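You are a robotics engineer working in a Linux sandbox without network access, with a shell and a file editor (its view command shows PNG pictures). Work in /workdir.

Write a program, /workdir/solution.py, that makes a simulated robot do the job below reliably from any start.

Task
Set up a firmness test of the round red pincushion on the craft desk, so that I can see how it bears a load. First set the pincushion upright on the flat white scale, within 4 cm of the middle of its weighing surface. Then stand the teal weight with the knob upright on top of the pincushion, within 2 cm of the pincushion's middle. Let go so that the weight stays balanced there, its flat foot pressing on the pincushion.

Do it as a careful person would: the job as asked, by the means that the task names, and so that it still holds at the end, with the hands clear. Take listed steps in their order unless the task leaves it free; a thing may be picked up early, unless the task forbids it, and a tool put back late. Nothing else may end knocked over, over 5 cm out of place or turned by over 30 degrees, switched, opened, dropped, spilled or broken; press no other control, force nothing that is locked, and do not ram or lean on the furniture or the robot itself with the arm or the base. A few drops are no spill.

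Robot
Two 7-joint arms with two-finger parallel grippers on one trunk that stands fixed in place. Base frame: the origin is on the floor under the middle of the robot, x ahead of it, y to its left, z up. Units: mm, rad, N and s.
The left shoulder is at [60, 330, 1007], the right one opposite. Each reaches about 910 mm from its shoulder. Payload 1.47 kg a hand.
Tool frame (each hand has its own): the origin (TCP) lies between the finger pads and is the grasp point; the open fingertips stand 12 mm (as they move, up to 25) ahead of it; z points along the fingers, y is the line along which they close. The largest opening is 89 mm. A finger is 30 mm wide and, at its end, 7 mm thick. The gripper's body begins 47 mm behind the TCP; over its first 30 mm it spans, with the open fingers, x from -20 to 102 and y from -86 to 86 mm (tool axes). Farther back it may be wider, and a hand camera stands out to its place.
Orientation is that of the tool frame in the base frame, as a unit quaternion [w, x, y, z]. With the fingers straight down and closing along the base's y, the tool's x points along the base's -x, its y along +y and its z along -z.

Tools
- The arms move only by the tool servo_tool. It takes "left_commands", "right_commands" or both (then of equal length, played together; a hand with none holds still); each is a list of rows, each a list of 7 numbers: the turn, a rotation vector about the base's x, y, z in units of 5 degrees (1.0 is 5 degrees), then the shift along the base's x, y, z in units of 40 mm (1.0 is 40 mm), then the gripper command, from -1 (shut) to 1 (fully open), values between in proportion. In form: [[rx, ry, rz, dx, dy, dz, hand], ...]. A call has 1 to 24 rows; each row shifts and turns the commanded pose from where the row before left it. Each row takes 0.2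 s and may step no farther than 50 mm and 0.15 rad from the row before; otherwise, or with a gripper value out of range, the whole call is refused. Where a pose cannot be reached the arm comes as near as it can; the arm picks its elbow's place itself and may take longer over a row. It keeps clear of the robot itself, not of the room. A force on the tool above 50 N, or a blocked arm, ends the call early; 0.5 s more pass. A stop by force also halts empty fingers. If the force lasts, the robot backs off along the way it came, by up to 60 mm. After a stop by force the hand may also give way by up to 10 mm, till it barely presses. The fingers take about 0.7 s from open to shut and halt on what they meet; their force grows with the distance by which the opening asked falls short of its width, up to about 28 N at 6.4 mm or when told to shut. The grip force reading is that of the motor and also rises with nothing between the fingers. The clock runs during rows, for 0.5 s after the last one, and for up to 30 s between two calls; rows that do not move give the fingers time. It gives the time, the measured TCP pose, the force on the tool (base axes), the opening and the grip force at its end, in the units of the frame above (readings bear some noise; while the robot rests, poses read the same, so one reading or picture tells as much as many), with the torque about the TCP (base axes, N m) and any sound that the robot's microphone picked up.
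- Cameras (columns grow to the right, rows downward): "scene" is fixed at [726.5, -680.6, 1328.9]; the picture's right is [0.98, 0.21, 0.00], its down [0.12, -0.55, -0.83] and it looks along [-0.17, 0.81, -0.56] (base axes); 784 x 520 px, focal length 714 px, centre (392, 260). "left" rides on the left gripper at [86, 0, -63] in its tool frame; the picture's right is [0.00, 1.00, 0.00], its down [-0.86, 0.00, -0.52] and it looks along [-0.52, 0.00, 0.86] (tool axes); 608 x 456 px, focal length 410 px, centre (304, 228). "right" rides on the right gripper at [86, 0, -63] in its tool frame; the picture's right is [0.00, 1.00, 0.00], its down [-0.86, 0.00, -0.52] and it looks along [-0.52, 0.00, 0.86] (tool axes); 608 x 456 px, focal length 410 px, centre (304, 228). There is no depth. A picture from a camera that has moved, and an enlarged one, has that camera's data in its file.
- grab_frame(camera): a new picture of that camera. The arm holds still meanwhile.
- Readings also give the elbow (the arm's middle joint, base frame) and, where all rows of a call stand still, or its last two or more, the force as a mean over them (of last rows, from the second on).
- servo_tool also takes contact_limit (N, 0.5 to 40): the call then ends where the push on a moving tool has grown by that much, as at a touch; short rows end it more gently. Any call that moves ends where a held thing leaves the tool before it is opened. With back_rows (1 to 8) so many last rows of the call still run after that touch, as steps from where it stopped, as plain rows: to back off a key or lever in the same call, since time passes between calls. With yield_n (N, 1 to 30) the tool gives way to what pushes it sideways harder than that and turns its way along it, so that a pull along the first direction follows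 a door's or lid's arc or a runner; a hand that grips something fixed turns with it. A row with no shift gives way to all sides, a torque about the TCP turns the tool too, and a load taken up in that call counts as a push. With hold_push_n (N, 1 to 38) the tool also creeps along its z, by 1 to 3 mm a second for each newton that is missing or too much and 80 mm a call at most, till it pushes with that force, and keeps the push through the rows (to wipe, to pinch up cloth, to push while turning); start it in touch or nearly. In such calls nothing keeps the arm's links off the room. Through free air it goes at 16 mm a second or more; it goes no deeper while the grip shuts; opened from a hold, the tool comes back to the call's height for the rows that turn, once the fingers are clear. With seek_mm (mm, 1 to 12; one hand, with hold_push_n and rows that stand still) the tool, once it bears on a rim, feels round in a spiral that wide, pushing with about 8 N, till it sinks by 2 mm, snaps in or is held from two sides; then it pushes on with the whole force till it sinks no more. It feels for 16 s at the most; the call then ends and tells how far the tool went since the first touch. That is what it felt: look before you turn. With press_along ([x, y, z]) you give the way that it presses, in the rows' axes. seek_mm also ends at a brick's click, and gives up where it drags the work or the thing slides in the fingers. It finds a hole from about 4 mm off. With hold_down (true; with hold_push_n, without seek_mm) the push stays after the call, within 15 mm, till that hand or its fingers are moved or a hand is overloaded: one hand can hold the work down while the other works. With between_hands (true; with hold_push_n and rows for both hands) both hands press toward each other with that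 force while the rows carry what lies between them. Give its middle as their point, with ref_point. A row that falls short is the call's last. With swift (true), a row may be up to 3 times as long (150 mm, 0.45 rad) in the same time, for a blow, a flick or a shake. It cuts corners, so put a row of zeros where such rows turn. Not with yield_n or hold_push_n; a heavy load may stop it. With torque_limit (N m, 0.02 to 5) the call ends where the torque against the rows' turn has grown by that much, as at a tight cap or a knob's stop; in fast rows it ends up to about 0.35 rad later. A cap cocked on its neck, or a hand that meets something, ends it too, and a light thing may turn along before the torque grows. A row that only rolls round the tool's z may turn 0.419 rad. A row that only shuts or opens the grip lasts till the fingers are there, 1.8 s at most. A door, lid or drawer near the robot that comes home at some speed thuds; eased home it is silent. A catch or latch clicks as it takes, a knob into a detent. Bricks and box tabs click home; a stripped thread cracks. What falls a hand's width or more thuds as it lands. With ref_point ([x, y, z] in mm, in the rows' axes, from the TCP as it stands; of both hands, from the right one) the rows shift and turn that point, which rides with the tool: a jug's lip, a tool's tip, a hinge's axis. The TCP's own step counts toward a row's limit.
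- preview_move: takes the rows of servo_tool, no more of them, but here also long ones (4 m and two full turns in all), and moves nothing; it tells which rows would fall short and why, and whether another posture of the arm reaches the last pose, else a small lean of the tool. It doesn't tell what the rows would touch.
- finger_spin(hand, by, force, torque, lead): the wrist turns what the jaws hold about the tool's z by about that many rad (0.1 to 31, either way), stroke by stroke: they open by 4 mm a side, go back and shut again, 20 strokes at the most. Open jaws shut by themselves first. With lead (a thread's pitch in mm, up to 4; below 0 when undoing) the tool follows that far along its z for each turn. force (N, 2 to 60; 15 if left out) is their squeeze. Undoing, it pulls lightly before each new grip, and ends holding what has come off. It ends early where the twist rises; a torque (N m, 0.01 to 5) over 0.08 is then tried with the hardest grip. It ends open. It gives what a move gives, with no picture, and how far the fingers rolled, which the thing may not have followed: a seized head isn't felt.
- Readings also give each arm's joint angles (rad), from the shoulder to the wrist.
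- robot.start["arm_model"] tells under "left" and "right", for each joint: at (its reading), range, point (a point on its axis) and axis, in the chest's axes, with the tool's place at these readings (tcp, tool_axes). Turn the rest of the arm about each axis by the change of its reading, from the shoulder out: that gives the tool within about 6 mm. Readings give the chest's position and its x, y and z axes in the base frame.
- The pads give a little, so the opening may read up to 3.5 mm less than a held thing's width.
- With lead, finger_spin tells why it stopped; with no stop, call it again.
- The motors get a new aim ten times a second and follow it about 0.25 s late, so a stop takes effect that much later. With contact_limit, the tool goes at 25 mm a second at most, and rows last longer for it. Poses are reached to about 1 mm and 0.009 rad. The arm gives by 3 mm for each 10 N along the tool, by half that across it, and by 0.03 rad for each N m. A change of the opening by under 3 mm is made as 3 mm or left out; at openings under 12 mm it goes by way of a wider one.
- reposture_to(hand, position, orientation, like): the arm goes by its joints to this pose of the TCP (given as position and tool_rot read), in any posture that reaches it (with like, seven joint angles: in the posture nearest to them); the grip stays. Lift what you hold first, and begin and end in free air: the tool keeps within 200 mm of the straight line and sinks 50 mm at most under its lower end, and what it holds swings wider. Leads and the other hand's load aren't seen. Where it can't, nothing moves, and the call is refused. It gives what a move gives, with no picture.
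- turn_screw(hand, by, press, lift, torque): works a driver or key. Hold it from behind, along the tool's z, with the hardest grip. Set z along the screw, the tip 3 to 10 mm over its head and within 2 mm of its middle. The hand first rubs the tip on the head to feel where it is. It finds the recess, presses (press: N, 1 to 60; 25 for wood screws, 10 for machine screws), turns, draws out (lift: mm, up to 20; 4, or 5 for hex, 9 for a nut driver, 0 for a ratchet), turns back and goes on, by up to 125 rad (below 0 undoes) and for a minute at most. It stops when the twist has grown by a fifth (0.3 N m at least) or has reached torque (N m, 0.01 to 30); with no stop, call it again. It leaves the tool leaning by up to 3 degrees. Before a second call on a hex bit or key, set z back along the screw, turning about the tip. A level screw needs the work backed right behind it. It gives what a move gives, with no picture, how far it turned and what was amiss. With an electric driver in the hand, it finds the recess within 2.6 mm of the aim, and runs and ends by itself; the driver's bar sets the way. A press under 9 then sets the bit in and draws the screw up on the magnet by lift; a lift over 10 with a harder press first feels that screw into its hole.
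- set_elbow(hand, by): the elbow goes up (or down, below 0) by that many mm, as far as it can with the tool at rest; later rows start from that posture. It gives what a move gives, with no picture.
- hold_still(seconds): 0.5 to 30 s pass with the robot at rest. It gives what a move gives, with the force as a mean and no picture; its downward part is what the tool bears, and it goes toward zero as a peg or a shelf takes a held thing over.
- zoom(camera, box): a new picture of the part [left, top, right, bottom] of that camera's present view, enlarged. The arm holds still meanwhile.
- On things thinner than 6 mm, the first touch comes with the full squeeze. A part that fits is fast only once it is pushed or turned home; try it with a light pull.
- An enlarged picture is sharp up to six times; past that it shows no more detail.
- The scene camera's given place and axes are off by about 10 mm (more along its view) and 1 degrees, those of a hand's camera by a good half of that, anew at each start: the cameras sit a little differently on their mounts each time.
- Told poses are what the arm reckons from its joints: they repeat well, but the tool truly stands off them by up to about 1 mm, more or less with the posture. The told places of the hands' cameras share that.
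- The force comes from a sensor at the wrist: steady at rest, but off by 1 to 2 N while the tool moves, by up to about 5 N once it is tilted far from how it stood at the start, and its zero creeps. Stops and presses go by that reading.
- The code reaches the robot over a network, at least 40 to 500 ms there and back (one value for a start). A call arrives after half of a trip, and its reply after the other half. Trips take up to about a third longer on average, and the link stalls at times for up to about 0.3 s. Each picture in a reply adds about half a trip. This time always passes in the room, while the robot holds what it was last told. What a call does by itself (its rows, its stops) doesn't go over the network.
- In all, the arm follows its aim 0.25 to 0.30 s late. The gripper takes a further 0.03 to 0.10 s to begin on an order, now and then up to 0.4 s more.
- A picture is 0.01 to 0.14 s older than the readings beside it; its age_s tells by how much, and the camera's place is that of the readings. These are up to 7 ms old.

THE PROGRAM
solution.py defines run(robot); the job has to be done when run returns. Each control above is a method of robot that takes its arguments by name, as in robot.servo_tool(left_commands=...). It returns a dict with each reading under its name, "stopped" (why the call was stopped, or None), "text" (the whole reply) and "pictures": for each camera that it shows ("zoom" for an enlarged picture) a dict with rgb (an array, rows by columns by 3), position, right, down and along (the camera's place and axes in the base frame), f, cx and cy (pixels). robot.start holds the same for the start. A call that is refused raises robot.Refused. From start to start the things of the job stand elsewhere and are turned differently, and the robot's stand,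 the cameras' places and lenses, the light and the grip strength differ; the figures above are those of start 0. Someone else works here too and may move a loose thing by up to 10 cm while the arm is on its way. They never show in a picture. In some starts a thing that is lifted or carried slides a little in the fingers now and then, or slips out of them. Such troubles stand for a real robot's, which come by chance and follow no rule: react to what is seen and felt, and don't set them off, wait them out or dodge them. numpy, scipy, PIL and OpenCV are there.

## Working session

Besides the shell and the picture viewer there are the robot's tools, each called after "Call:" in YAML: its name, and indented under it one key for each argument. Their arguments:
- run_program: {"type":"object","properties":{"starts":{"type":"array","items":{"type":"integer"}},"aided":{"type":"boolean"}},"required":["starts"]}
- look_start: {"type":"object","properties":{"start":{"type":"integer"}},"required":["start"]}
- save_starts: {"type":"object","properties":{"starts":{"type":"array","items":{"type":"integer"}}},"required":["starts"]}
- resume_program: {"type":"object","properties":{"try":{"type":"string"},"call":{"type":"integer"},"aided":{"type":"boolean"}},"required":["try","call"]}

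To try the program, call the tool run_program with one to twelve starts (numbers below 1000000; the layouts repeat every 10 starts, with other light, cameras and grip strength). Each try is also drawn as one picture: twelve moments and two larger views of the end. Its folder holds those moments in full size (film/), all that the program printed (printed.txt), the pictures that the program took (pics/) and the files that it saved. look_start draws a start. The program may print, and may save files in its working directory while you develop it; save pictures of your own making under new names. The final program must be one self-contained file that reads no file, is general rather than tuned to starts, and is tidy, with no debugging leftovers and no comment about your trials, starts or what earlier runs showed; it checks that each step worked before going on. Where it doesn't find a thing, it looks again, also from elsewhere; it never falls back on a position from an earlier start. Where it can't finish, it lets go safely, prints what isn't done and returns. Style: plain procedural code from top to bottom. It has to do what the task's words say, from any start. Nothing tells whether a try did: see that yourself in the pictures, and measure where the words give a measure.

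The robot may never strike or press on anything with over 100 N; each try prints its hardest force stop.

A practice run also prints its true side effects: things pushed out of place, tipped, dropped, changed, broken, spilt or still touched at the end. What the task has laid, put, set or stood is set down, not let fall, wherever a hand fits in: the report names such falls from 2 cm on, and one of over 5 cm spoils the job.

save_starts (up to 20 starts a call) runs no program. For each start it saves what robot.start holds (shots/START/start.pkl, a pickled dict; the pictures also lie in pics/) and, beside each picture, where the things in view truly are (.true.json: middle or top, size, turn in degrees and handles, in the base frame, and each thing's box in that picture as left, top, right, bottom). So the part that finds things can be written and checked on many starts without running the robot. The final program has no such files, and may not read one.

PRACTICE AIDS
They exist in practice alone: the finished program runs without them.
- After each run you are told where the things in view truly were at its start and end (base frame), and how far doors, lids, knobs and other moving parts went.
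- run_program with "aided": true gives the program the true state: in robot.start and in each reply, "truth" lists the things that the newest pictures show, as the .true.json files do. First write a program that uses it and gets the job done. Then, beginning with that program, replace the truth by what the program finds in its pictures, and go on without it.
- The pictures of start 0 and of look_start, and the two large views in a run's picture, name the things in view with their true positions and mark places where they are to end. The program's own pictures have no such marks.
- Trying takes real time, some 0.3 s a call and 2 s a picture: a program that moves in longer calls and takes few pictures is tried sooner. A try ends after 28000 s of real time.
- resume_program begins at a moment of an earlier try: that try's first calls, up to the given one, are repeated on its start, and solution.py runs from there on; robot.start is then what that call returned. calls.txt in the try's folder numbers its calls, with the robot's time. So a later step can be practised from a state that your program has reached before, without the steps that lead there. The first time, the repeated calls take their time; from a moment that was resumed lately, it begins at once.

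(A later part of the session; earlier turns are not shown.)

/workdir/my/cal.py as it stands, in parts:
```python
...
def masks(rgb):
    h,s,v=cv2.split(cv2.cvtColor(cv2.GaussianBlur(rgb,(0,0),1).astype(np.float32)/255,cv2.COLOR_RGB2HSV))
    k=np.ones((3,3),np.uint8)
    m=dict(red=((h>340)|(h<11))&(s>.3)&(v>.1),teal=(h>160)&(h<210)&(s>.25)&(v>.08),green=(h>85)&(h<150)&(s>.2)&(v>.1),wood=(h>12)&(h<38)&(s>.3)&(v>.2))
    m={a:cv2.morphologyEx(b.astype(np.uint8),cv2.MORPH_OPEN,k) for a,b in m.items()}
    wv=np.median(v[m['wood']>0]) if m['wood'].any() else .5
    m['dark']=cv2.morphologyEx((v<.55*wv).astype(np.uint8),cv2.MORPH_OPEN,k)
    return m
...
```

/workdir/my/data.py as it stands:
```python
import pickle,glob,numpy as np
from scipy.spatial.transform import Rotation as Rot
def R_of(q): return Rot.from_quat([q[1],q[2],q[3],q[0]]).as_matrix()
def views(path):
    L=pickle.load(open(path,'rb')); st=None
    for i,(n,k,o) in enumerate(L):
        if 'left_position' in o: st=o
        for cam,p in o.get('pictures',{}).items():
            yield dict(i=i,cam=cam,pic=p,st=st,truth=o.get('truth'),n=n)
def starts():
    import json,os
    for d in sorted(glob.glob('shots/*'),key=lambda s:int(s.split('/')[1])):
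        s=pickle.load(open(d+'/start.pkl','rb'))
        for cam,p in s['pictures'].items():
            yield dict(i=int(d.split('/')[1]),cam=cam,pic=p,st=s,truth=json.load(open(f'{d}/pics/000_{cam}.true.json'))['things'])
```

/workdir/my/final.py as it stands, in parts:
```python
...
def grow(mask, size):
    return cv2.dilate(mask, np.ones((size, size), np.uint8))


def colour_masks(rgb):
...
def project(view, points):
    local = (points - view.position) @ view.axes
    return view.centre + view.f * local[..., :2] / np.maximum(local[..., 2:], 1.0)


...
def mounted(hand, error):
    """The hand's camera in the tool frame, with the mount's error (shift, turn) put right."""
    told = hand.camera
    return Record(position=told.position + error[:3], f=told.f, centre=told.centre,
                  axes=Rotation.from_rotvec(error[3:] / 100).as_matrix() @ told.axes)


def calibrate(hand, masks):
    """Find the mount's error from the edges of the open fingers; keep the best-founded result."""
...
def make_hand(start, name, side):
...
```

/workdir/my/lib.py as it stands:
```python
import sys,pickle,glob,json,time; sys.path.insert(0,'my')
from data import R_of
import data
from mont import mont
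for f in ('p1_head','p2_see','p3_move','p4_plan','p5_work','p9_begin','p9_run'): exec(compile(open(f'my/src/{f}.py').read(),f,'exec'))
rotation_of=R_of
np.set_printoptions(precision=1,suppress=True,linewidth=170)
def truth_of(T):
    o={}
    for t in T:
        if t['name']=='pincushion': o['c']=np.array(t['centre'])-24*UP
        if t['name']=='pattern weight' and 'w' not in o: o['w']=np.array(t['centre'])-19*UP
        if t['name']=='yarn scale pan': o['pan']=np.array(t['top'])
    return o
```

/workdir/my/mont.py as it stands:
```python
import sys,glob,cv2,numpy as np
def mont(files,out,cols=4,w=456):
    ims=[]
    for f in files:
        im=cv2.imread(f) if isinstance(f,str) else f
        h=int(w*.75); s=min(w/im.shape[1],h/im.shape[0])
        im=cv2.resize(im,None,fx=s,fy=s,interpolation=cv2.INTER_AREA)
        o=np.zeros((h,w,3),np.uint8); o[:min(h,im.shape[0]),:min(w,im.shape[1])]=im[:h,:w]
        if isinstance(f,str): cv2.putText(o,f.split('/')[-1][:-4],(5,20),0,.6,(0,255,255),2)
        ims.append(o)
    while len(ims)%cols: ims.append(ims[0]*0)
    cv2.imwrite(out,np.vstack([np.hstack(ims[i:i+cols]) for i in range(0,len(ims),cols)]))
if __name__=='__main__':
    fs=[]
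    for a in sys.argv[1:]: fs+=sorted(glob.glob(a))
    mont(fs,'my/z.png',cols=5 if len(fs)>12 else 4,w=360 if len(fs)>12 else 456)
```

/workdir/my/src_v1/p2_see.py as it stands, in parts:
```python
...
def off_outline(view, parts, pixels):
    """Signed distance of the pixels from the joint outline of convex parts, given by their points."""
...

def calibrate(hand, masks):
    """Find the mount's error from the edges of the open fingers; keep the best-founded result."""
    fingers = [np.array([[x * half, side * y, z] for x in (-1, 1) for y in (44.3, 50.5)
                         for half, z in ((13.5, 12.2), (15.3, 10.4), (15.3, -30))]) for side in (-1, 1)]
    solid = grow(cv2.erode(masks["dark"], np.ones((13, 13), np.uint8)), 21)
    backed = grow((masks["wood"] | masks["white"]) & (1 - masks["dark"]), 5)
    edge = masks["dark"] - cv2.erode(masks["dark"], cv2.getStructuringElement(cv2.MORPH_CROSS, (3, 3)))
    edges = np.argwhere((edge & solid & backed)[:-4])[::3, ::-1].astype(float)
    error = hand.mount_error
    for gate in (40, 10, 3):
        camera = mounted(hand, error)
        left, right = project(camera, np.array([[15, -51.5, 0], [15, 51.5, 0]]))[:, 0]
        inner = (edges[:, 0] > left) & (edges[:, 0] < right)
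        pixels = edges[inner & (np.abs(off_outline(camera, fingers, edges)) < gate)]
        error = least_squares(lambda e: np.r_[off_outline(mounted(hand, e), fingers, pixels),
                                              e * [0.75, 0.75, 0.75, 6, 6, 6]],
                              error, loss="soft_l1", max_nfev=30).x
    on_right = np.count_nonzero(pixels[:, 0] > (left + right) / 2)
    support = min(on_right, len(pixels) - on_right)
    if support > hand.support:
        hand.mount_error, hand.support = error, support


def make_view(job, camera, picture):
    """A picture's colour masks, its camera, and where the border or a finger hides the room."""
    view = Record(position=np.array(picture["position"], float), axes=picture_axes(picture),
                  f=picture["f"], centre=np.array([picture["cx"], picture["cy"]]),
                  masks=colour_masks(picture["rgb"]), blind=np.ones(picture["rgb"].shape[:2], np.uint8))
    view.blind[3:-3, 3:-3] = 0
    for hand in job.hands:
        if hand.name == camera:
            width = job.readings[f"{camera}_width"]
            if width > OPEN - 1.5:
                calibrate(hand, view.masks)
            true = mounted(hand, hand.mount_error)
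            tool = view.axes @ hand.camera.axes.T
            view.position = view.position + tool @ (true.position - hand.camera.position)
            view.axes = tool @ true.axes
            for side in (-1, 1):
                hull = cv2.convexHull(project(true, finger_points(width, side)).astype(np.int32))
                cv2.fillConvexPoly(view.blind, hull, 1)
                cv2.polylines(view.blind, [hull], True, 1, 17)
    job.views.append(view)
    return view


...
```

```bash
cd /workdir; export OMP_NUM_THREADS=1 OPENBLAS_NUM_THREADS=1; cat > my/e9.py <<'E'
exec(open('my/lib.py').read())
import os
def cal_one(hand, masks, start=np.zeros(6)):
    h=Record(**vars(hand)); h.mount_error=start.copy(); h.support=-1
    calibrate(h,masks); return h.mount_error,h.support
if __name__=='__main__':
  for d in sorted(glob.glob('runs/0*_start*')):
    if not os.path.exists(d+'/log.pkl') or d<'runs/006': continue
    V=list(data.views(d+'/log.pkl')); st=V[0]['st']
    if 'arm_model' not in st: continue
    for name,side in (('left',1),('right',-1)):
        hand=make_hand(st,name,side); out=[]
        for v in V:
            if v['cam']==name and v['st'][name+'_width']>87.5 and len(out)<6:
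                out.append(cal_one(hand,colour_masks(v['pic']['rgb'])))
        b=max(out,key=lambda o:o[1])
        print(d[5:],name,b[0],[(s,round(float(np.abs(e-b[0])[:3].max()),1)) for e,s in out])
E
python my/e9.py
```

```text
006_start0 left [-5.8  0.3  2.7 -0.9 -0.1  0.5] [(np.int64(63), 0.0), (np.int64(48), 0.7), (np.int64(63), 0.5), (np.int64(62), 0.7), (np.int64(60), 0.6), (np.int64(37), 0.6)]
006_start0 right [ 1.1  4.2  3.  -0.3  0.   0. ] [(np.int64(55), 0.3), (np.int64(38), 0.3), (np.int64(56), 0.0), (np.int64(35), 0.2), (np.int64(44), 0.2), (np.int64(12), 1.0)]
007_start4 left [-2.5  4.7 -4.4 -0.5 -0.1 -0. ] [(np.int64(36), 0.1), (np.int64(57), 0.1), (np.int64(55), 0.4), (np.int64(61), 0.0), (np.int64(49), 0.2), (np.int64(60), 0.2)]
007_start4 right [-8.6 -6.   5.7 -1.  -0.   0.1] [(np.int64(22), 0.0)]
007_start6 left [-5.5 -2.3 -1.8  0.1  0.  -0.3] [(np.int64(60), 0.1), (np.int64(70), 0.0), (np.int64(66), 0.1), (np.int64(64), 0.1), (np.int64(57), 0.2), (np.int64(49), 0.2)]
007_start6 right [-5.1 -0.6  1.3  0.3 -0.  -0.1] [(np.int64(69), 0.0), (np.int64(43), 0.2), (np.int64(68), 0.1), (np.int64(48), 0.2), (np.int64(61), 0.4), (np.int64(64), 0.4)]
008_start20 left [11.5 -6.6 -6.4 -0.   0.   0.1] [(np.int64(47), 0.2), (np.int64(44), 0.1), (np.int64(39), 0.0), (np.int64(8), 7.1), (np.int64(5), 10.6), (np.int64(50), 0.0)]
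008_start20 right [-1.3 -1.   3.1 -0.1  0.   0.5] [(np.int64(55), 0.1), (np.int64(63), 0.0), (np.int64(63), 0.1), (np.int64(39), 0.3), (np.int64(37), 0.1), (np.int64(57), 0.3)]
008_start21 left [ 0.2  0.5 -1.5  0.1 -0.  -0.4] [(np.int64(53), 0.3), (np.int64(27), 0.2), (np.int64(32), 0.2), (np.int64(63), 0.0), (np.int64(46), 0.2), (np.int64(51), 0.3)]
008_start21 right [ 4.6 -0.4  3.5  0.   0.   0.5] [(np.int64(57), 0.0), (np.int64(48), 0.2), (np.int64(50), 0.1), (np.int64(33), 0.3), (np.int64(34), 0.5)]
008_start22 left [ 7.2  1.8 -9.8 -0.1  0.   0. ] [(np.int64(50), 0.0), (np.int64(9), 4.0), (np.int64(20), 0.1), (np.int64(1), 0.5)]
008_start22 right [-4.   4.9  4.9 -0.2  0.  -1.2] [(np.int64(45), 0.9), (np.int64(45), 0.1), (np.int64(48), 0.5), (np.int64(44), 0.6), (np.int64(61), 0.0), (np.int64(5), 11.2)]
008_start23 left [-3.3  1.9  4.8  0.8 -0.   0. ] [(np.int64(45), 0.0)]
008_start23 right [-13.1  -4.4   7.   -0.7  -0.    0.7] [(np.int64(51), 1.0), (np.int64(2), 8.4), (np.int64(2), 7.1), (np.int64(44), 0.2), (np.int64(58), 0.0), (np.int64(40), 0.1)]
008_start24 left [-0.8 -4.5  2.5  0.1 -0.  -0.1] [(np.int64(27), 0.0), (np.int64(53), 0.1), (np.int64(56), 0.1), (np.int64(58), 0.0), (np.int64(43), 0.1), (np.int64(54), 0.2)]
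008_start24 right [ 3.2 -6.7 -5.4  1.7  0.  -0.1] [(np.int64(36), 0.0)]
008_start25 left [-2.6  0.5  2.7 -0.2 -0.   0.1] [(np.int64(55), 0.2), (np.int64(47), 0.3), (np.int64(59), 0.0), (np.int64(50), 0.4), (np.int64(56), 0.4), (np.int64(46), 0.3)]
008_start25 right [-0.6  1.8  5.9 -1.3  0.   0.3] [(np.int64(37), 0.1), (np.int64(57), 0.1), (np.int64(57), 0.0), (np.int64(55), 0.3), (np.int64(63), 0.0)]
008_start26 left [-4.4 -0.8  2.3 -1.4  0.   0.1] [(np.int64(42), 0.5), (np.int64(63), 0.0), (np.int64(60), 0.1), (np.int64(44), 0.1), (np.int64(51), 0.1), (np.int64(58), 0.2)]
008_start26 right [-2.6  4.9 -1.8  0.  -0.  -0.1] [(np.int64(55), 0.1), (np.int64(29), 0.1), (np.int64(56), 0.2), (np.int64(62), 0.0), (np.int64(58), 0.2), (np.int64(60), 0.1)]
008_start27 left [-2.7 -4.5 -0.5 -0.  -0.1  0. ] [(np.int64(38), 0.2), (np.int64(45), 0.0), (np.int64(36), 0.1), (np.int64(26), 0.1)]
008_start27 right [-7.2 -5.9 13.5 -0.1  0.1 -0.1] [(np.int64(2), 8.1), (np.int64(39), 0.1), (np.int64(7), 8.0), (np.int64(1), 4.9), (np.int64(8), 21.0), (np.int64(60), 0.0)]
008_start28 left [ 4.5 -3.5  0.1  0.7  0.  -0.1] [(np.int64(38), 0.2), (np.int64(52), 0.0), (np.int64(56), 0.1), (np.int64(20), 0.2), (np.int64(34), 0.1), (np.int64(58), 0.0)]
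008_start28 right [-3.2 -3.5 -2.3  0.6 -0.  -0.6] [(np.int64(57), 0.0)]
008_start29 left [ 1.6 -0.9  4.6 -0.1  0.   0.1] [(np.int64(56), 0.0), (np.int64(19), 0.2)]
008_start29 right [ 7.2 -3.2 -8.   0.6  0.  -0.2] [(np.int64(62), 0.0), (np.int64(54), 0.3), (np.int64(60), 0.5), (np.int64(57), 0.6), (np.int64(42), 0.3), (np.int64(62), 0.4)]
009_start2 left [-6.8  2.3  4.4 -0.   0.  -0. ] [(np.int64(57), 0.0)]
009_start2 right [-0.4 -4.4  2.   0.   0.1  0.1] [(np.int64(60), 0.0), (np.int64(57), 0.2), (np.int64(56), 0.4), (np.int64(0), 0.2), (np.int64(48), 0.2), (np.int64(41), 0.1)]
009_start5 left [ 0.4 -1.4 -7.9 -0.2  0.  -0.1] [(np.int64(56), 0.2), (np.int64(61), 0.0), (np.int64(52), 0.3), (np.int64(55), 0.2), (np.int64(55), 0.2), (np.int64(61), 0.2)]
009_start5 right [-5.5  1.6  5.2 -0.   0.  -0.9] [(np.int64(49), 0.1), (np.int64(54), 0.2), (np.int64(53), 0.1), (np.int64(51), 0.1), (np.int64(51), 0.1), (np.int64(56), 0.0)]
009_start7 left [-8.8 -5.2  9.5 -0.2 -0.   0.6] [(np.int64(43), 0.5), (np.int64(3), 8.3), (np.int64(65), 0.0), (np.int64(3), 4.5), (np.int64(5), 12.0), (np.int64(4), 8.5)]
009_start7 right [-3.2  3.5 -2.1 -0.1 -0.1 -0.1] [(np.int64(60), 0.2), (np.int64(58), 0.1), (np.int64(47), 0.2), (np.int64(44), 0.1), (np.int64(54), 0.2), (np.int64(62), 0.0)]
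012_start0 left [-5.8  0.3  2.7 -0.9 -0.1  0.5] [(np.int64(63), 0.0), (np.int64(50), 0.6), (np.int64(50), 0.7), (np.int64(13), 1.3)]
012_start0 right [ 1.   4.3  3.  -0.3  0.  -0. ] [(np.int64(55), 0.3), (np.int64(51), 0.1), (np.int64(56), 0.0), (np.int64(44), 0.2), (np.int64(55), 0.1), (np.int64(56), 0.2)]
012_start1 left [-8.   5.7 14.2  2.5 -0.  -0.1] [(np.int64(0), 12.7), (np.int64(0), 20.0), (np.int64(0), 12.2), (np.int64(0), 12.3), (np.int64(18), 0.0), (np.int64(0), 12.2)]
012_start1 right [-6.2  1.8  1.3 -0.1  0.  -0.1] [(np.int64(55), 0.3), (np.int64(57), 0.0), (np.int64(43), 0.1)]
012_start10 left [-0.9 -6.2  0.2  0.8  0.  -0.1] [(np.int64(48), 0.0), (np.int64(46), 0.3), (np.int64(42), 0.4), (np.int64(13), 7.3), (np.int64(3), 15.7), (np.int64(36), 0.5)]
012_start10 right [ 5.  -1.9 -3.5 -0.6  0.1  0.1] [(np.int64(61), 0.4), (np.int64(62), 0.0), (np.int64(63), 0.0), (np.int64(37), 0.3), (np.int64(37), 0.5), (np.int64(61), 0.5)]
012_start11 left [-3.6 -4.3  5.1 -0.4  0.   0.1] [(np.int64(39), 0.4), (np.int64(44), 0.2), (np.int64(48), 0.2), (np.int64(63), 0.0), (np.int64(16), 5.4), (np.int64(50), 0.1)]
012_start11 right [-7.7 -2.1  0.2 -0.3 -0.   0.2] [(np.int64(60), 0.0), (np.int64(54), 0.4), (np.int64(59), 0.4)]
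012_start19 left [-3.3 -4.4 -3.4 -0.  -0.   0.6] [(np.int64(53), 0.0)]
012_start19 right [-0.7  6.2 -4.5  0.7 -0.  -0.3] [(np.int64(58), 0.0), (np.int64(55), 0.8), (np.int64(57), 0.6), (np.int64(57), 0.1), (np.int64(46), 0.5), (np.int64(55), 0.6)]
012_start2 left [-6.8  2.3  4.4 -0.   0.  -0. ] [(np.int64(57), 0.0), (np.int64(11), 6.1), (np.int64(23), 2.8), (np.int64(8), 0.3)]
012_start2 right [-0.4 -4.4  2.   0.   0.1  0.1] [(np.int64(60), 0.0), (np.int64(60), 0.2), (np.int64(58), 0.3), (np.int64(2), 0.2), (np.int64(20), 0.1), (np.int64(28), 0.2)]
012_start6 left [-5.4 -2.2 -1.8  0.  -0.  -0.2] [(np.int64(60), 0.1), (np.int64(61), 0.0), (np.int64(58), 0.1), (np.int64(61), 0.1), (np.int64(53), 0.1), (np.int64(61), 0.1)]
012_start6 right [-5.1 -0.6  1.3  0.3 -0.  -0.1] [(np.int64(69), 0.0), (np.int64(43), 0.2), (np.int64(69), 0.2), (np.int64(47), 0.2), (np.int64(67), 0.1), (np.int64(61), 0.3)]
012_start9 left [-5.4  2.6 -1.5 -1.1 -0.   0.4] [(np.int64(59), 0.0)]
012_start9 right [-1.5  1.   1.  -0.3  0.1 -0. ] [(np.int64(61), 0.3), (np.int64(62), 0.1), (np.int64(63), 0.0), (np.int64(54), 0.2), (np.int64(41), 0.5), (np.int64(63), 0.5)]
```

```bash
cd /workdir; export OMP_NUM_THREADS=1 OPENBLAS_NUM_THREADS=1; cat > my/e10.py <<'E'
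exec(open('my/lib.py').read())
ims=[]
for d,name,side,E,idx in (('012_start1','left',1,[-12.2,0,15.9,-1.9,0,0],(0,1,2,3)),('009_start7','left',1,[-8.8,-5.2,9.5,-0.2,0,0.6],(1,3)),('008_start27','right',-1,[-7.2,-5.9,13.5,-0.1,0.1,-0.1],(0,2)),('012_start2','left',1,[-6.8,2.3,4.4,0,0,0],(1,))):
    V=list(data.views(f'runs/{d}/log.pkl')); hand=make_hand(V[0]['st'],name,side)
    W=[v for v in V if v['cam']==name and v['st'][name+'_width']>87.5]
    for i in idx:
        v=W[i]; masks=colour_masks(v['pic']['rgb']); im=v['pic']['rgb'][...,::-1].copy()
        fingers = [np.array([[x * half, side * y, z] for x in (-1, 1) for y in (44.3, 50.5)
                         for half, z in ((13.5, 12.2), (15.3, 10.4), (15.3, -30))]) for side in (-1, 1)]
        solid = grow(cv2.erode(masks["dark"], np.ones((13, 13), np.uint8)), 21)
        backed = grow((masks["wood"] | masks["white"]) & (1 - masks["dark"]), 5)
        edge = masks["dark"] - cv2.erode(masks["dark"], cv2.getStructuringElement(cv2.MORPH_CROSS, (3, 3)))
        for e,c in ((np.zeros(6),(255,0,0)),(np.array(E),(0,255,0))):
            for f in fingers: cv2.polylines(im,[cv2.convexHull(project(mounted(hand,e),f).astype(np.int32))],True,c,1)
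        im[(edge&solid&backed)>0]=(255,255,255)
        ims.append(im)
mont(ims,'my/z.png',cols=3,w=608)
E
python my/e10.py
```

```text
(no output)
```

View /workdir/my/z.png

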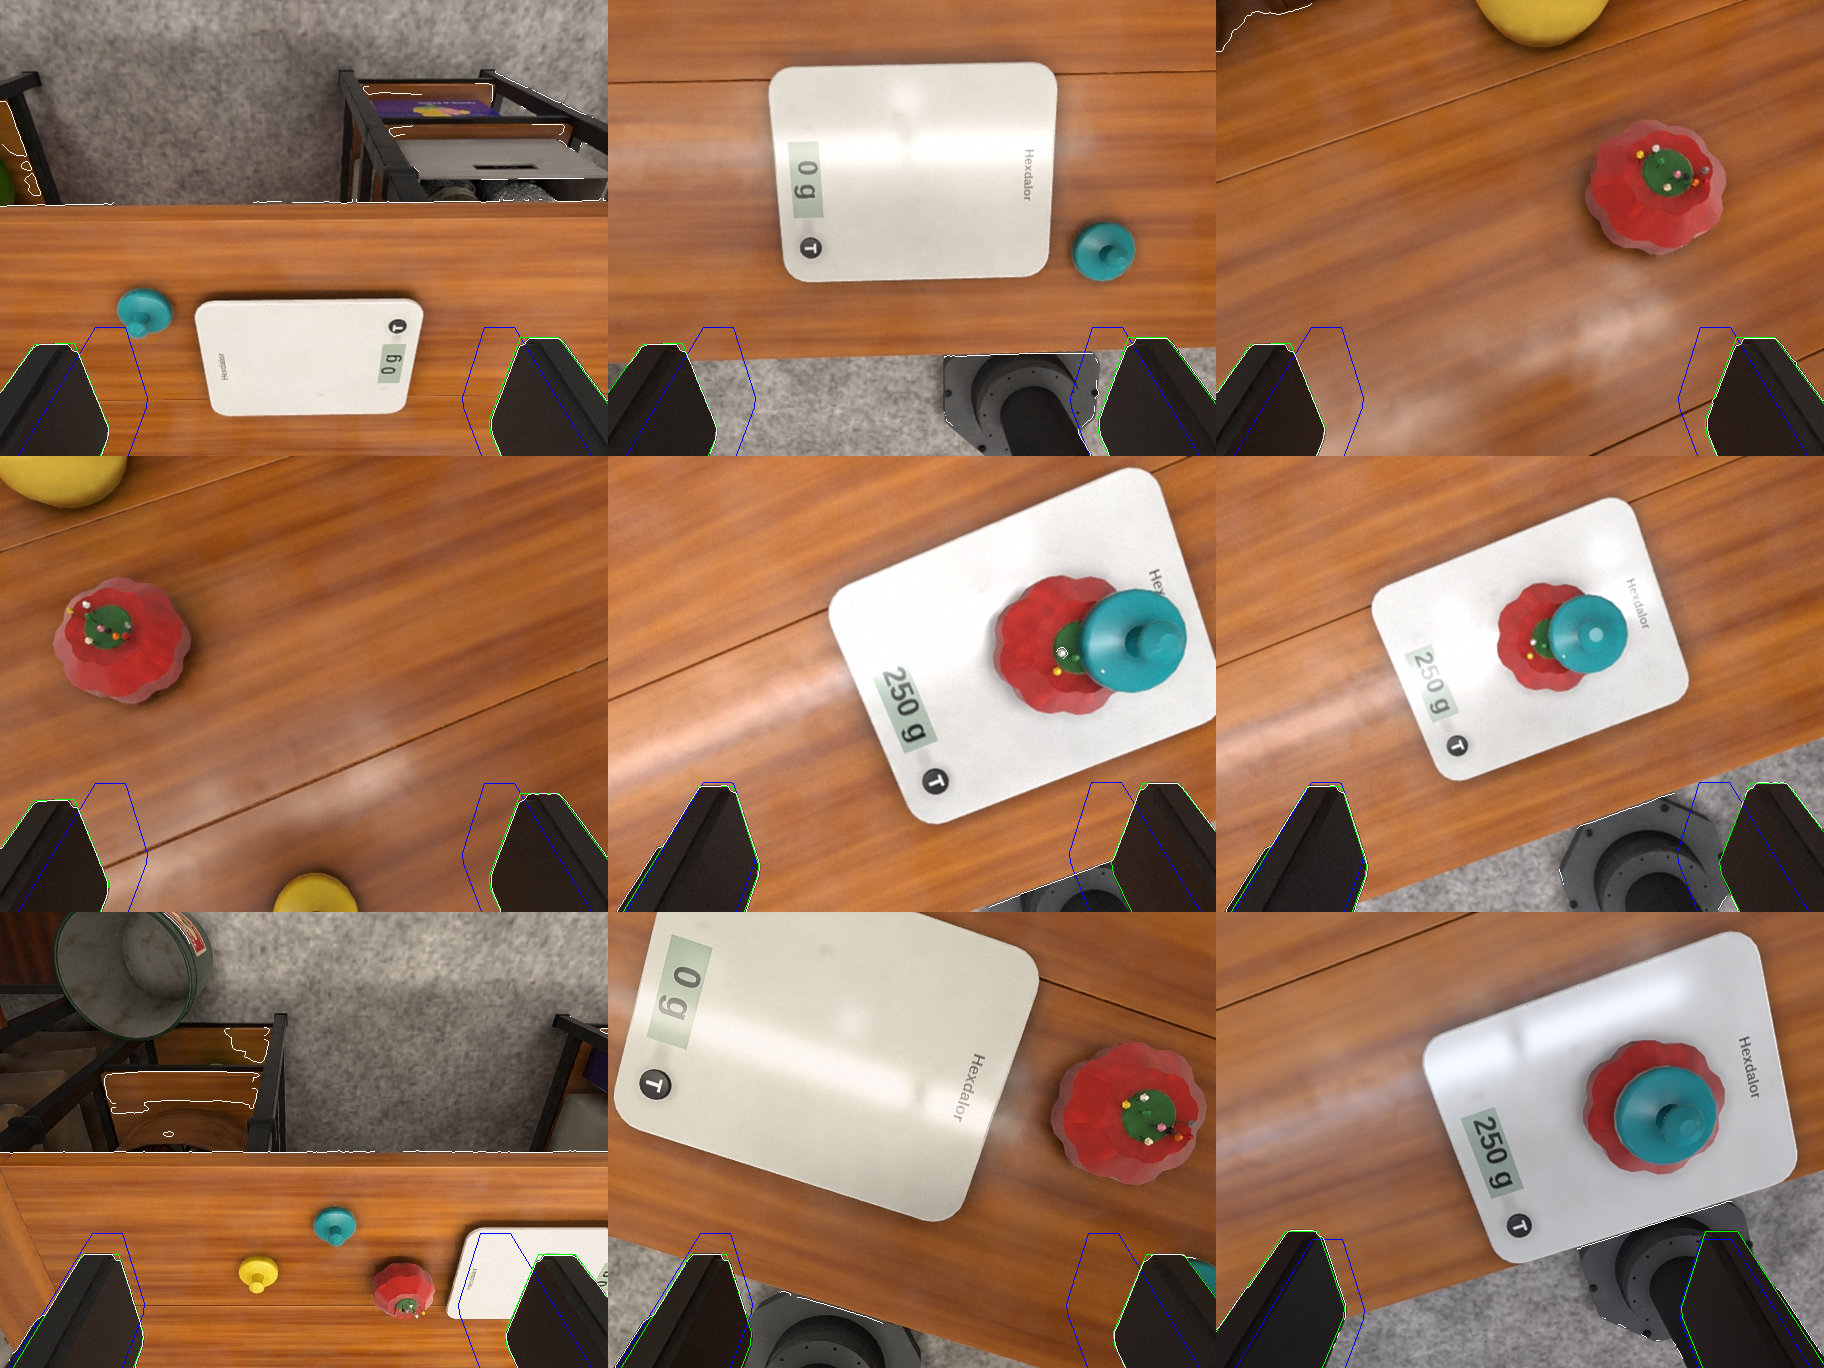

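```bash
cd /workdir; export OMP_NUM_THREADS=1 OPENBLAS_NUM_THREADS=1; python - <<'E'
p='my/src/p2_see.py'; s=open(p).read()
i=s.index('def calibrate'); j=s.index('def make_view')
s=s[:i]+'''def rough_mount_error(hand, edge):
    """Of all likely shifts of the camera, the one that lays the open fingers' outline best on the edges seen."""
    corners = np.array([[-15.3, 44.3, 0], [-15.3, 44.3, 11], [13.5, 44.3, 12.2], [15, 50.5, 11], [15.3, 50.5, -15]])
    outline = np.linspace(corners[:-1], corners[1:], 8).reshape(-1, 3)
    shifts = np.stack(np.meshgrid(*[np.arange(-26.0, 27, 2)] * 3), axis=-1).reshape(-1, 3)
    pixels = project(hand.camera, np.vstack([outline, outline * [1, -1, 1]]) - shifts[:, None]).astype(np.float32)
    nearness = np.maximum(10 - cv2.distanceTransform(1 - edge, cv2.DIST_L2, 3), 0)
    scores = cv2.remap(nearness, pixels, None, cv2.INTER_LINEAR).mean(axis=1)
    return np.r_[shifts[np.argmax(scores - np.linalg.norm(shifts, axis=1) / 50)], 0, 0, 0]


def calibrate(hand, masks):
    """Find the mount's error from the edges of the open fingers; keep the best-founded result."""
    fingers = [np.array([[x * half, side * y, z] for x in (-1, 1) for y in (44.3, 50.5)
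                         for half, z in ((13.5, 12.2), (15.3, 10.4), (15.3, -30))]) for side in (-1, 1)]
    solid = grow(cv2.erode(masks["dark"], np.ones((13, 13), np.uint8)), 21)
    backed = grow((masks["wood"] | masks["white"]) & (1 - masks["dark"]), 5)
    rim = masks["dark"] - cv2.erode(masks["dark"], cv2.getStructuringElement(cv2.MORPH_CROSS, (3, 3)))
    edge = (rim & solid & backed)[:-4]
    edges, error = np.argwhere(edge)[::3, ::-1].astype(float), rough_mount_error(hand, edge)
    for gate in (10, 5, 3):
        camera = mounted(hand, error)
        left, right = project(camera, np.array([[15, -51.5, 0], [15, 51.5, 0]]))[:, 0]
        inner = (edges[:, 0] > left) & (edges[:, 0] < right)
        pixels = edges[inner & (np.abs(off_outline(camera, fingers, edges)) < gate)]
        error = least_squares(lambda e: np.r_[off_outline(mounted(hand, e), fingers, pixels),
                                              e * [0.75, 0.75, 0.75, 6, 6, 6]],
                              error, loss="soft_l1", max_nfev=30).x
    on_right = np.count_nonzero(pixels[:, 0] > (left + right) / 2)
    support = min(on_right, len(pixels) - on_right)
    if support > hand.support:
        hand.mount_error, hand.support = error, support


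'''+s[j:]
open(p,'w').write(s)
s=open('my/e9.py').read().replace('return h.mount_error,h.support','return h.mount_error,int(h.support)').replace('len(out)<6','len(out)<8')
open('my/e9.py','w').write(s)
E
time python my/e9.py | tr -d ' ' | sed 's/),(/ /g'
```

```text
006_start0left[-5.7-0.32.7-1.3-0.10.3][(63,0.6 48,0.1 63,0.1 62,0.1 60,0.1 37,0.1 66,0.0 62,0.3)]
006_start0right[1.14.23.-0.30.0.][(55,0.3 38,0.3 56,0.0 35,0.2 44,0.2 12,0.9 17,0.2 27,0.2)]
007_start4left[-2.54.7-4.4-0.5-0.1-0.][(36,0.1 57,0.1 55,0.4 61,0.0 48,0.2 60,0.2 59,0.3 60,0.0)]
007_start4right[-12.9-1.110.3-0.0.0.9][(35,0.0)]
007_start6left[-5.5-2.3-1.80.10.-0.3][(60,0.1 70,0.0 66,0.1 63,0.1 57,0.2 49,0.2 57,0.2 57,0.2)]
007_start6right[-5.1-0.61.30.3-0.-0.1][(69,0.0 43,0.2 68,0.1 48,0.2 61,0.4 64,0.4 45,0.5 65,0.4)]
008_start20left[11.5-6.6-6.4-0.0.0.1][(47,0.2 44,0.1 39,0.0 18,0.2 1,0.5 50,0.0 39,0.1 30,0.1)]
008_start20right[-1.3-1.3.1-0.10.0.5][(56,0.1 63,0.0 63,0.1 39,0.3 37,0.1 57,0.3 55,0.4 38,0.4)]
008_start21left[0.20.5-1.50.1-0.-0.4][(53,0.3 27,0.2 32,0.2 63,0.0 46,0.2 51,0.3 33,0.2 13,1.9)]
008_start21right[4.6-0.43.50.0.0.5][(57,0.0 48,0.2 50,0.1 33,0.3 34,0.5)]
008_start22left[7.21.8-9.8-0.10.0.][(50,0.0 3,0.4 20,0.1 1,0.5)]
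008_start22right[-4.4.94.9-0.20.-1.2][(45,0.8 45,0.1 48,0.5 44,0.5 60,0.0 23,0.8 53,0.1 47,0.6)]
008_start23left[-3.31.94.80.8-0.0.][(45,0.0)]
008_start23right[-13.3-4.57.1-0.50.0.5][(51,1.0 49,0.2 48,0.2 44,0.3 58,0.1 40,0.2 71,0.0 58,0.9)]
008_start24left[-0.8-4.42.50.10.-0.1][(27,0.0 53,0.1 56,0.1 58,0.0 47,0.1 54,0.2 45,0.1 60,0.0)]
008_start24right[3.-7.6-4.20.10.0.1][(31,0.0)]
008_start25left[-2.60.52.7-0.2-0.0.1][(55,0.1 47,0.3 59,0.0 50,0.4 56,0.4 46,0.3 58,0.2 55,0.3)]
008_start25right[-0.61.85.9-1.30.0.3][(37,0.1 57,0.1 57,0.0 55,0.3 63,0.0)]
008_start26left[-4.4-0.82.3-1.40.0.1][(42,0.5 63,0.0 60,0.1 44,0.1 51,0.1 58,0.2 62,0.1 48,0.1)]
008_start26right[-2.64.9-1.80.-0.-0.1][(55,0.1 29,0.1 56,0.2 62,0.0 58,0.2 60,0.1 53,0.1 55,0.1)]
008_start27left[-2.7-4.5-0.5-0.-0.10.][(38,0.2 45,0.0 36,0.1 26,0.1)]
008_start27right[-7.2-5.913.5-0.10.1-0.1][(42,0.2 39,0.1 40,0.2 31,0.2 40,0.2 60,0.0 45,0.1 37,0.1)]
008_start28left[4.5-3.50.10.70.-0.1][(38,0.2 52,0.0 56,0.1 22,0.1 34,0.1 58,0.0 41,0.1 21,0.1)]
008_start28right[-3.2-3.5-2.30.6-0.-0.6][(57,0.0)]
008_start29left[1.6-0.94.6-0.10.0.1][(56,0.0 18,0.2)]
008_start29right[7.2-3.2-8.0.60.-0.2][(62,0.0 54,0.3 60,0.5 57,0.6 42,0.3 62,0.4 48,0.2 46,0.7)]
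009_start2left[-6.82.34.4-0.0.-0.][(57,0.0)]
009_start2right[-0.4-4.42.0.0.10.1][(60,0.0 57,0.2 56,0.4 0,0.2 48,0.2 41,0.1 45,0.2 29,0.4)]
009_start5left[0.8-1.3-8.5-0.20.-0.1][(56,0.5 61,0.7 52,0.5 55,0.7 55,0.7 61,0.5 63,0.1 66,0.0)]
009_start5right[-5.61.85.20.10.-0.8][(49,0.3 54,0.4 53,0.3 51,0.2 51,0.3 56,0.2 51,0.1 62,0.0)]
009_start7left[-8.8-5.29.5-0.2-0.0.6][(43,0.5 43,0.4 65,0.0 34,0.3 55,0.1 48,0.2 40,0.2 53,0.4)]
009_start7right[-3.23.5-2.1-0.1-0.1-0.1][(60,0.2 58,0.1 47,0.2 44,0.1 54,0.2 62,0.0 56,0.2 47,0.1)]
012_start0left[-5.80.32.7-0.9-0.10.5][(63,0.0 50,0.6 50,0.7 24,0.6)]
012_start0right[1.14.32.9-0.30.0.1][(55,0.2 51,0.1 56,0.1 44,0.1 55,0.1 56,0.3 38,0.1 60,0.0)]
012_start1left[-12.40.216.2-1.60.0.1][(64,0.0 50,0.1 59,0.1 62,0.3 54,0.0 60,0.2 55,0.3 61,0.4)]
012_start1right[-6.21.81.3-0.10.-0.1][(55,0.3 57,0.0 43,0.1)]
012_start10left[-0.9-6.40.20.70.-0.1][(48,0.2 46,0.3 42,0.4 33,0.4 5,0.4 36,0.4 50,0.0 45,0.3)]
012_start10right[5.-1.9-3.5-0.60.10.1][(61,0.4 62,0.0 63,0.0 37,0.3 37,0.5 61,0.5 35,0.7 59,0.6)]
012_start11left[-3.6-4.35.1-0.40.0.1][(39,0.4 44,0.2 48,0.2 63,0.0 37,0.1 50,0.1 62,0.1 42,0.1)]
012_start11right[-7.7-2.10.2-0.3-0.0.2][(60,0.0 54,0.4 59,0.4)]
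012_start19left[-3.3-4.4-3.4-0.-0.0.6][(53,0.0)]
012_start19right[-0.76.2-4.50.7-0.-0.3][(58,0.0 55,0.8 57,0.6 57,0.1 46,0.5 54,0.6 47,0.2 37,0.7)]
012_start2left[-6.82.34.4-0.0.-0.][(57,0.0 12,17.3 33,0.7 8,0.3)]
012_start2right[-0.4-4.42.0.0.10.1][(60,0.0 60,0.2 58,0.3 2,0.2 20,0.1 28,0.2 7,0.4 60,0.2)]
012_start6left[-5.4-2.2-1.80.-0.-0.2][(60,0.1 61,0.0 58,0.1 61,0.1 53,0.1 61,0.1 57,0.0 56,0.1)]
012_start6right[-5.1-0.61.30.3-0.-0.1][(69,0.0 43,0.2 69,0.2 47,0.2 67,0.1 61,0.3 65,0.4 55,0.3)]
012_start9left[-5.42.6-1.5-1.1-0.0.4][(59,0.0)]
012_start9right[-1.51.1.-0.30.1-0.][(61,0.3 62,0.1 63,0.0 54,0.2 41,0.5 63,0.5 48,0.6)]
real	0m33.437s
user	0m28.939s
sys	0m3.566s
```

```bash
cd /workdir; export OMP_NUM_THREADS=1 OPENBLAS_NUM_THREADS=1; cat > my/e11.py <<'E'
exec(open('my/e9.py').read().split("if __name__")[0])
ims=[]; res=[]
for v in data.starts():
    if v['cam']=='scene': continue
    hand=make_hand(v['st'],v['cam'],1); e,s=cal_one(hand,colour_masks(v['pic']['rgb'])); res.append((s,v,hand,e))
res.sort(key=lambda r:r[0]); print([r[0] for r in res])
for s,v,hand,e in res[:12]:
    im=v['pic']['rgb'][...,::-1].copy()
    fingers = [np.array([[x * half, side * y, z] for x in (-1, 1) for y in (44.3, 50.5)
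                         for half, z in ((13.5, 12.2), (15.3, 10.4), (15.3, -30))]) for side in (-1, 1)]
    for f in fingers: cv2.polylines(im,[cv2.convexHull(project(mounted(hand,e),f).astype(np.int32))],True,(0,255,0),1)
    cv2.putText(im,f"{v['i']} {v['cam']} {s} {e}",(5,270),0,.6,(0,255,255),2)
    ims.append(im[250:])
cv2.imwrite('my/z.png',np.vstack([np.hstack(ims[i:i+3]) for i in range(0,12,3)]))
E
python my/e11.py
```

```text
[19, 30, 35, 36, 39, 40, 43, 48, 49, 50, 51, 53, 53, 55, 55, 55, 56, 56, 56, 57, 58, 58, 59, 59, 60, 60, 60, 60, 61, 61, 61, 61, 62, 63, 63, 64, 64, 66, 69, 75]
```

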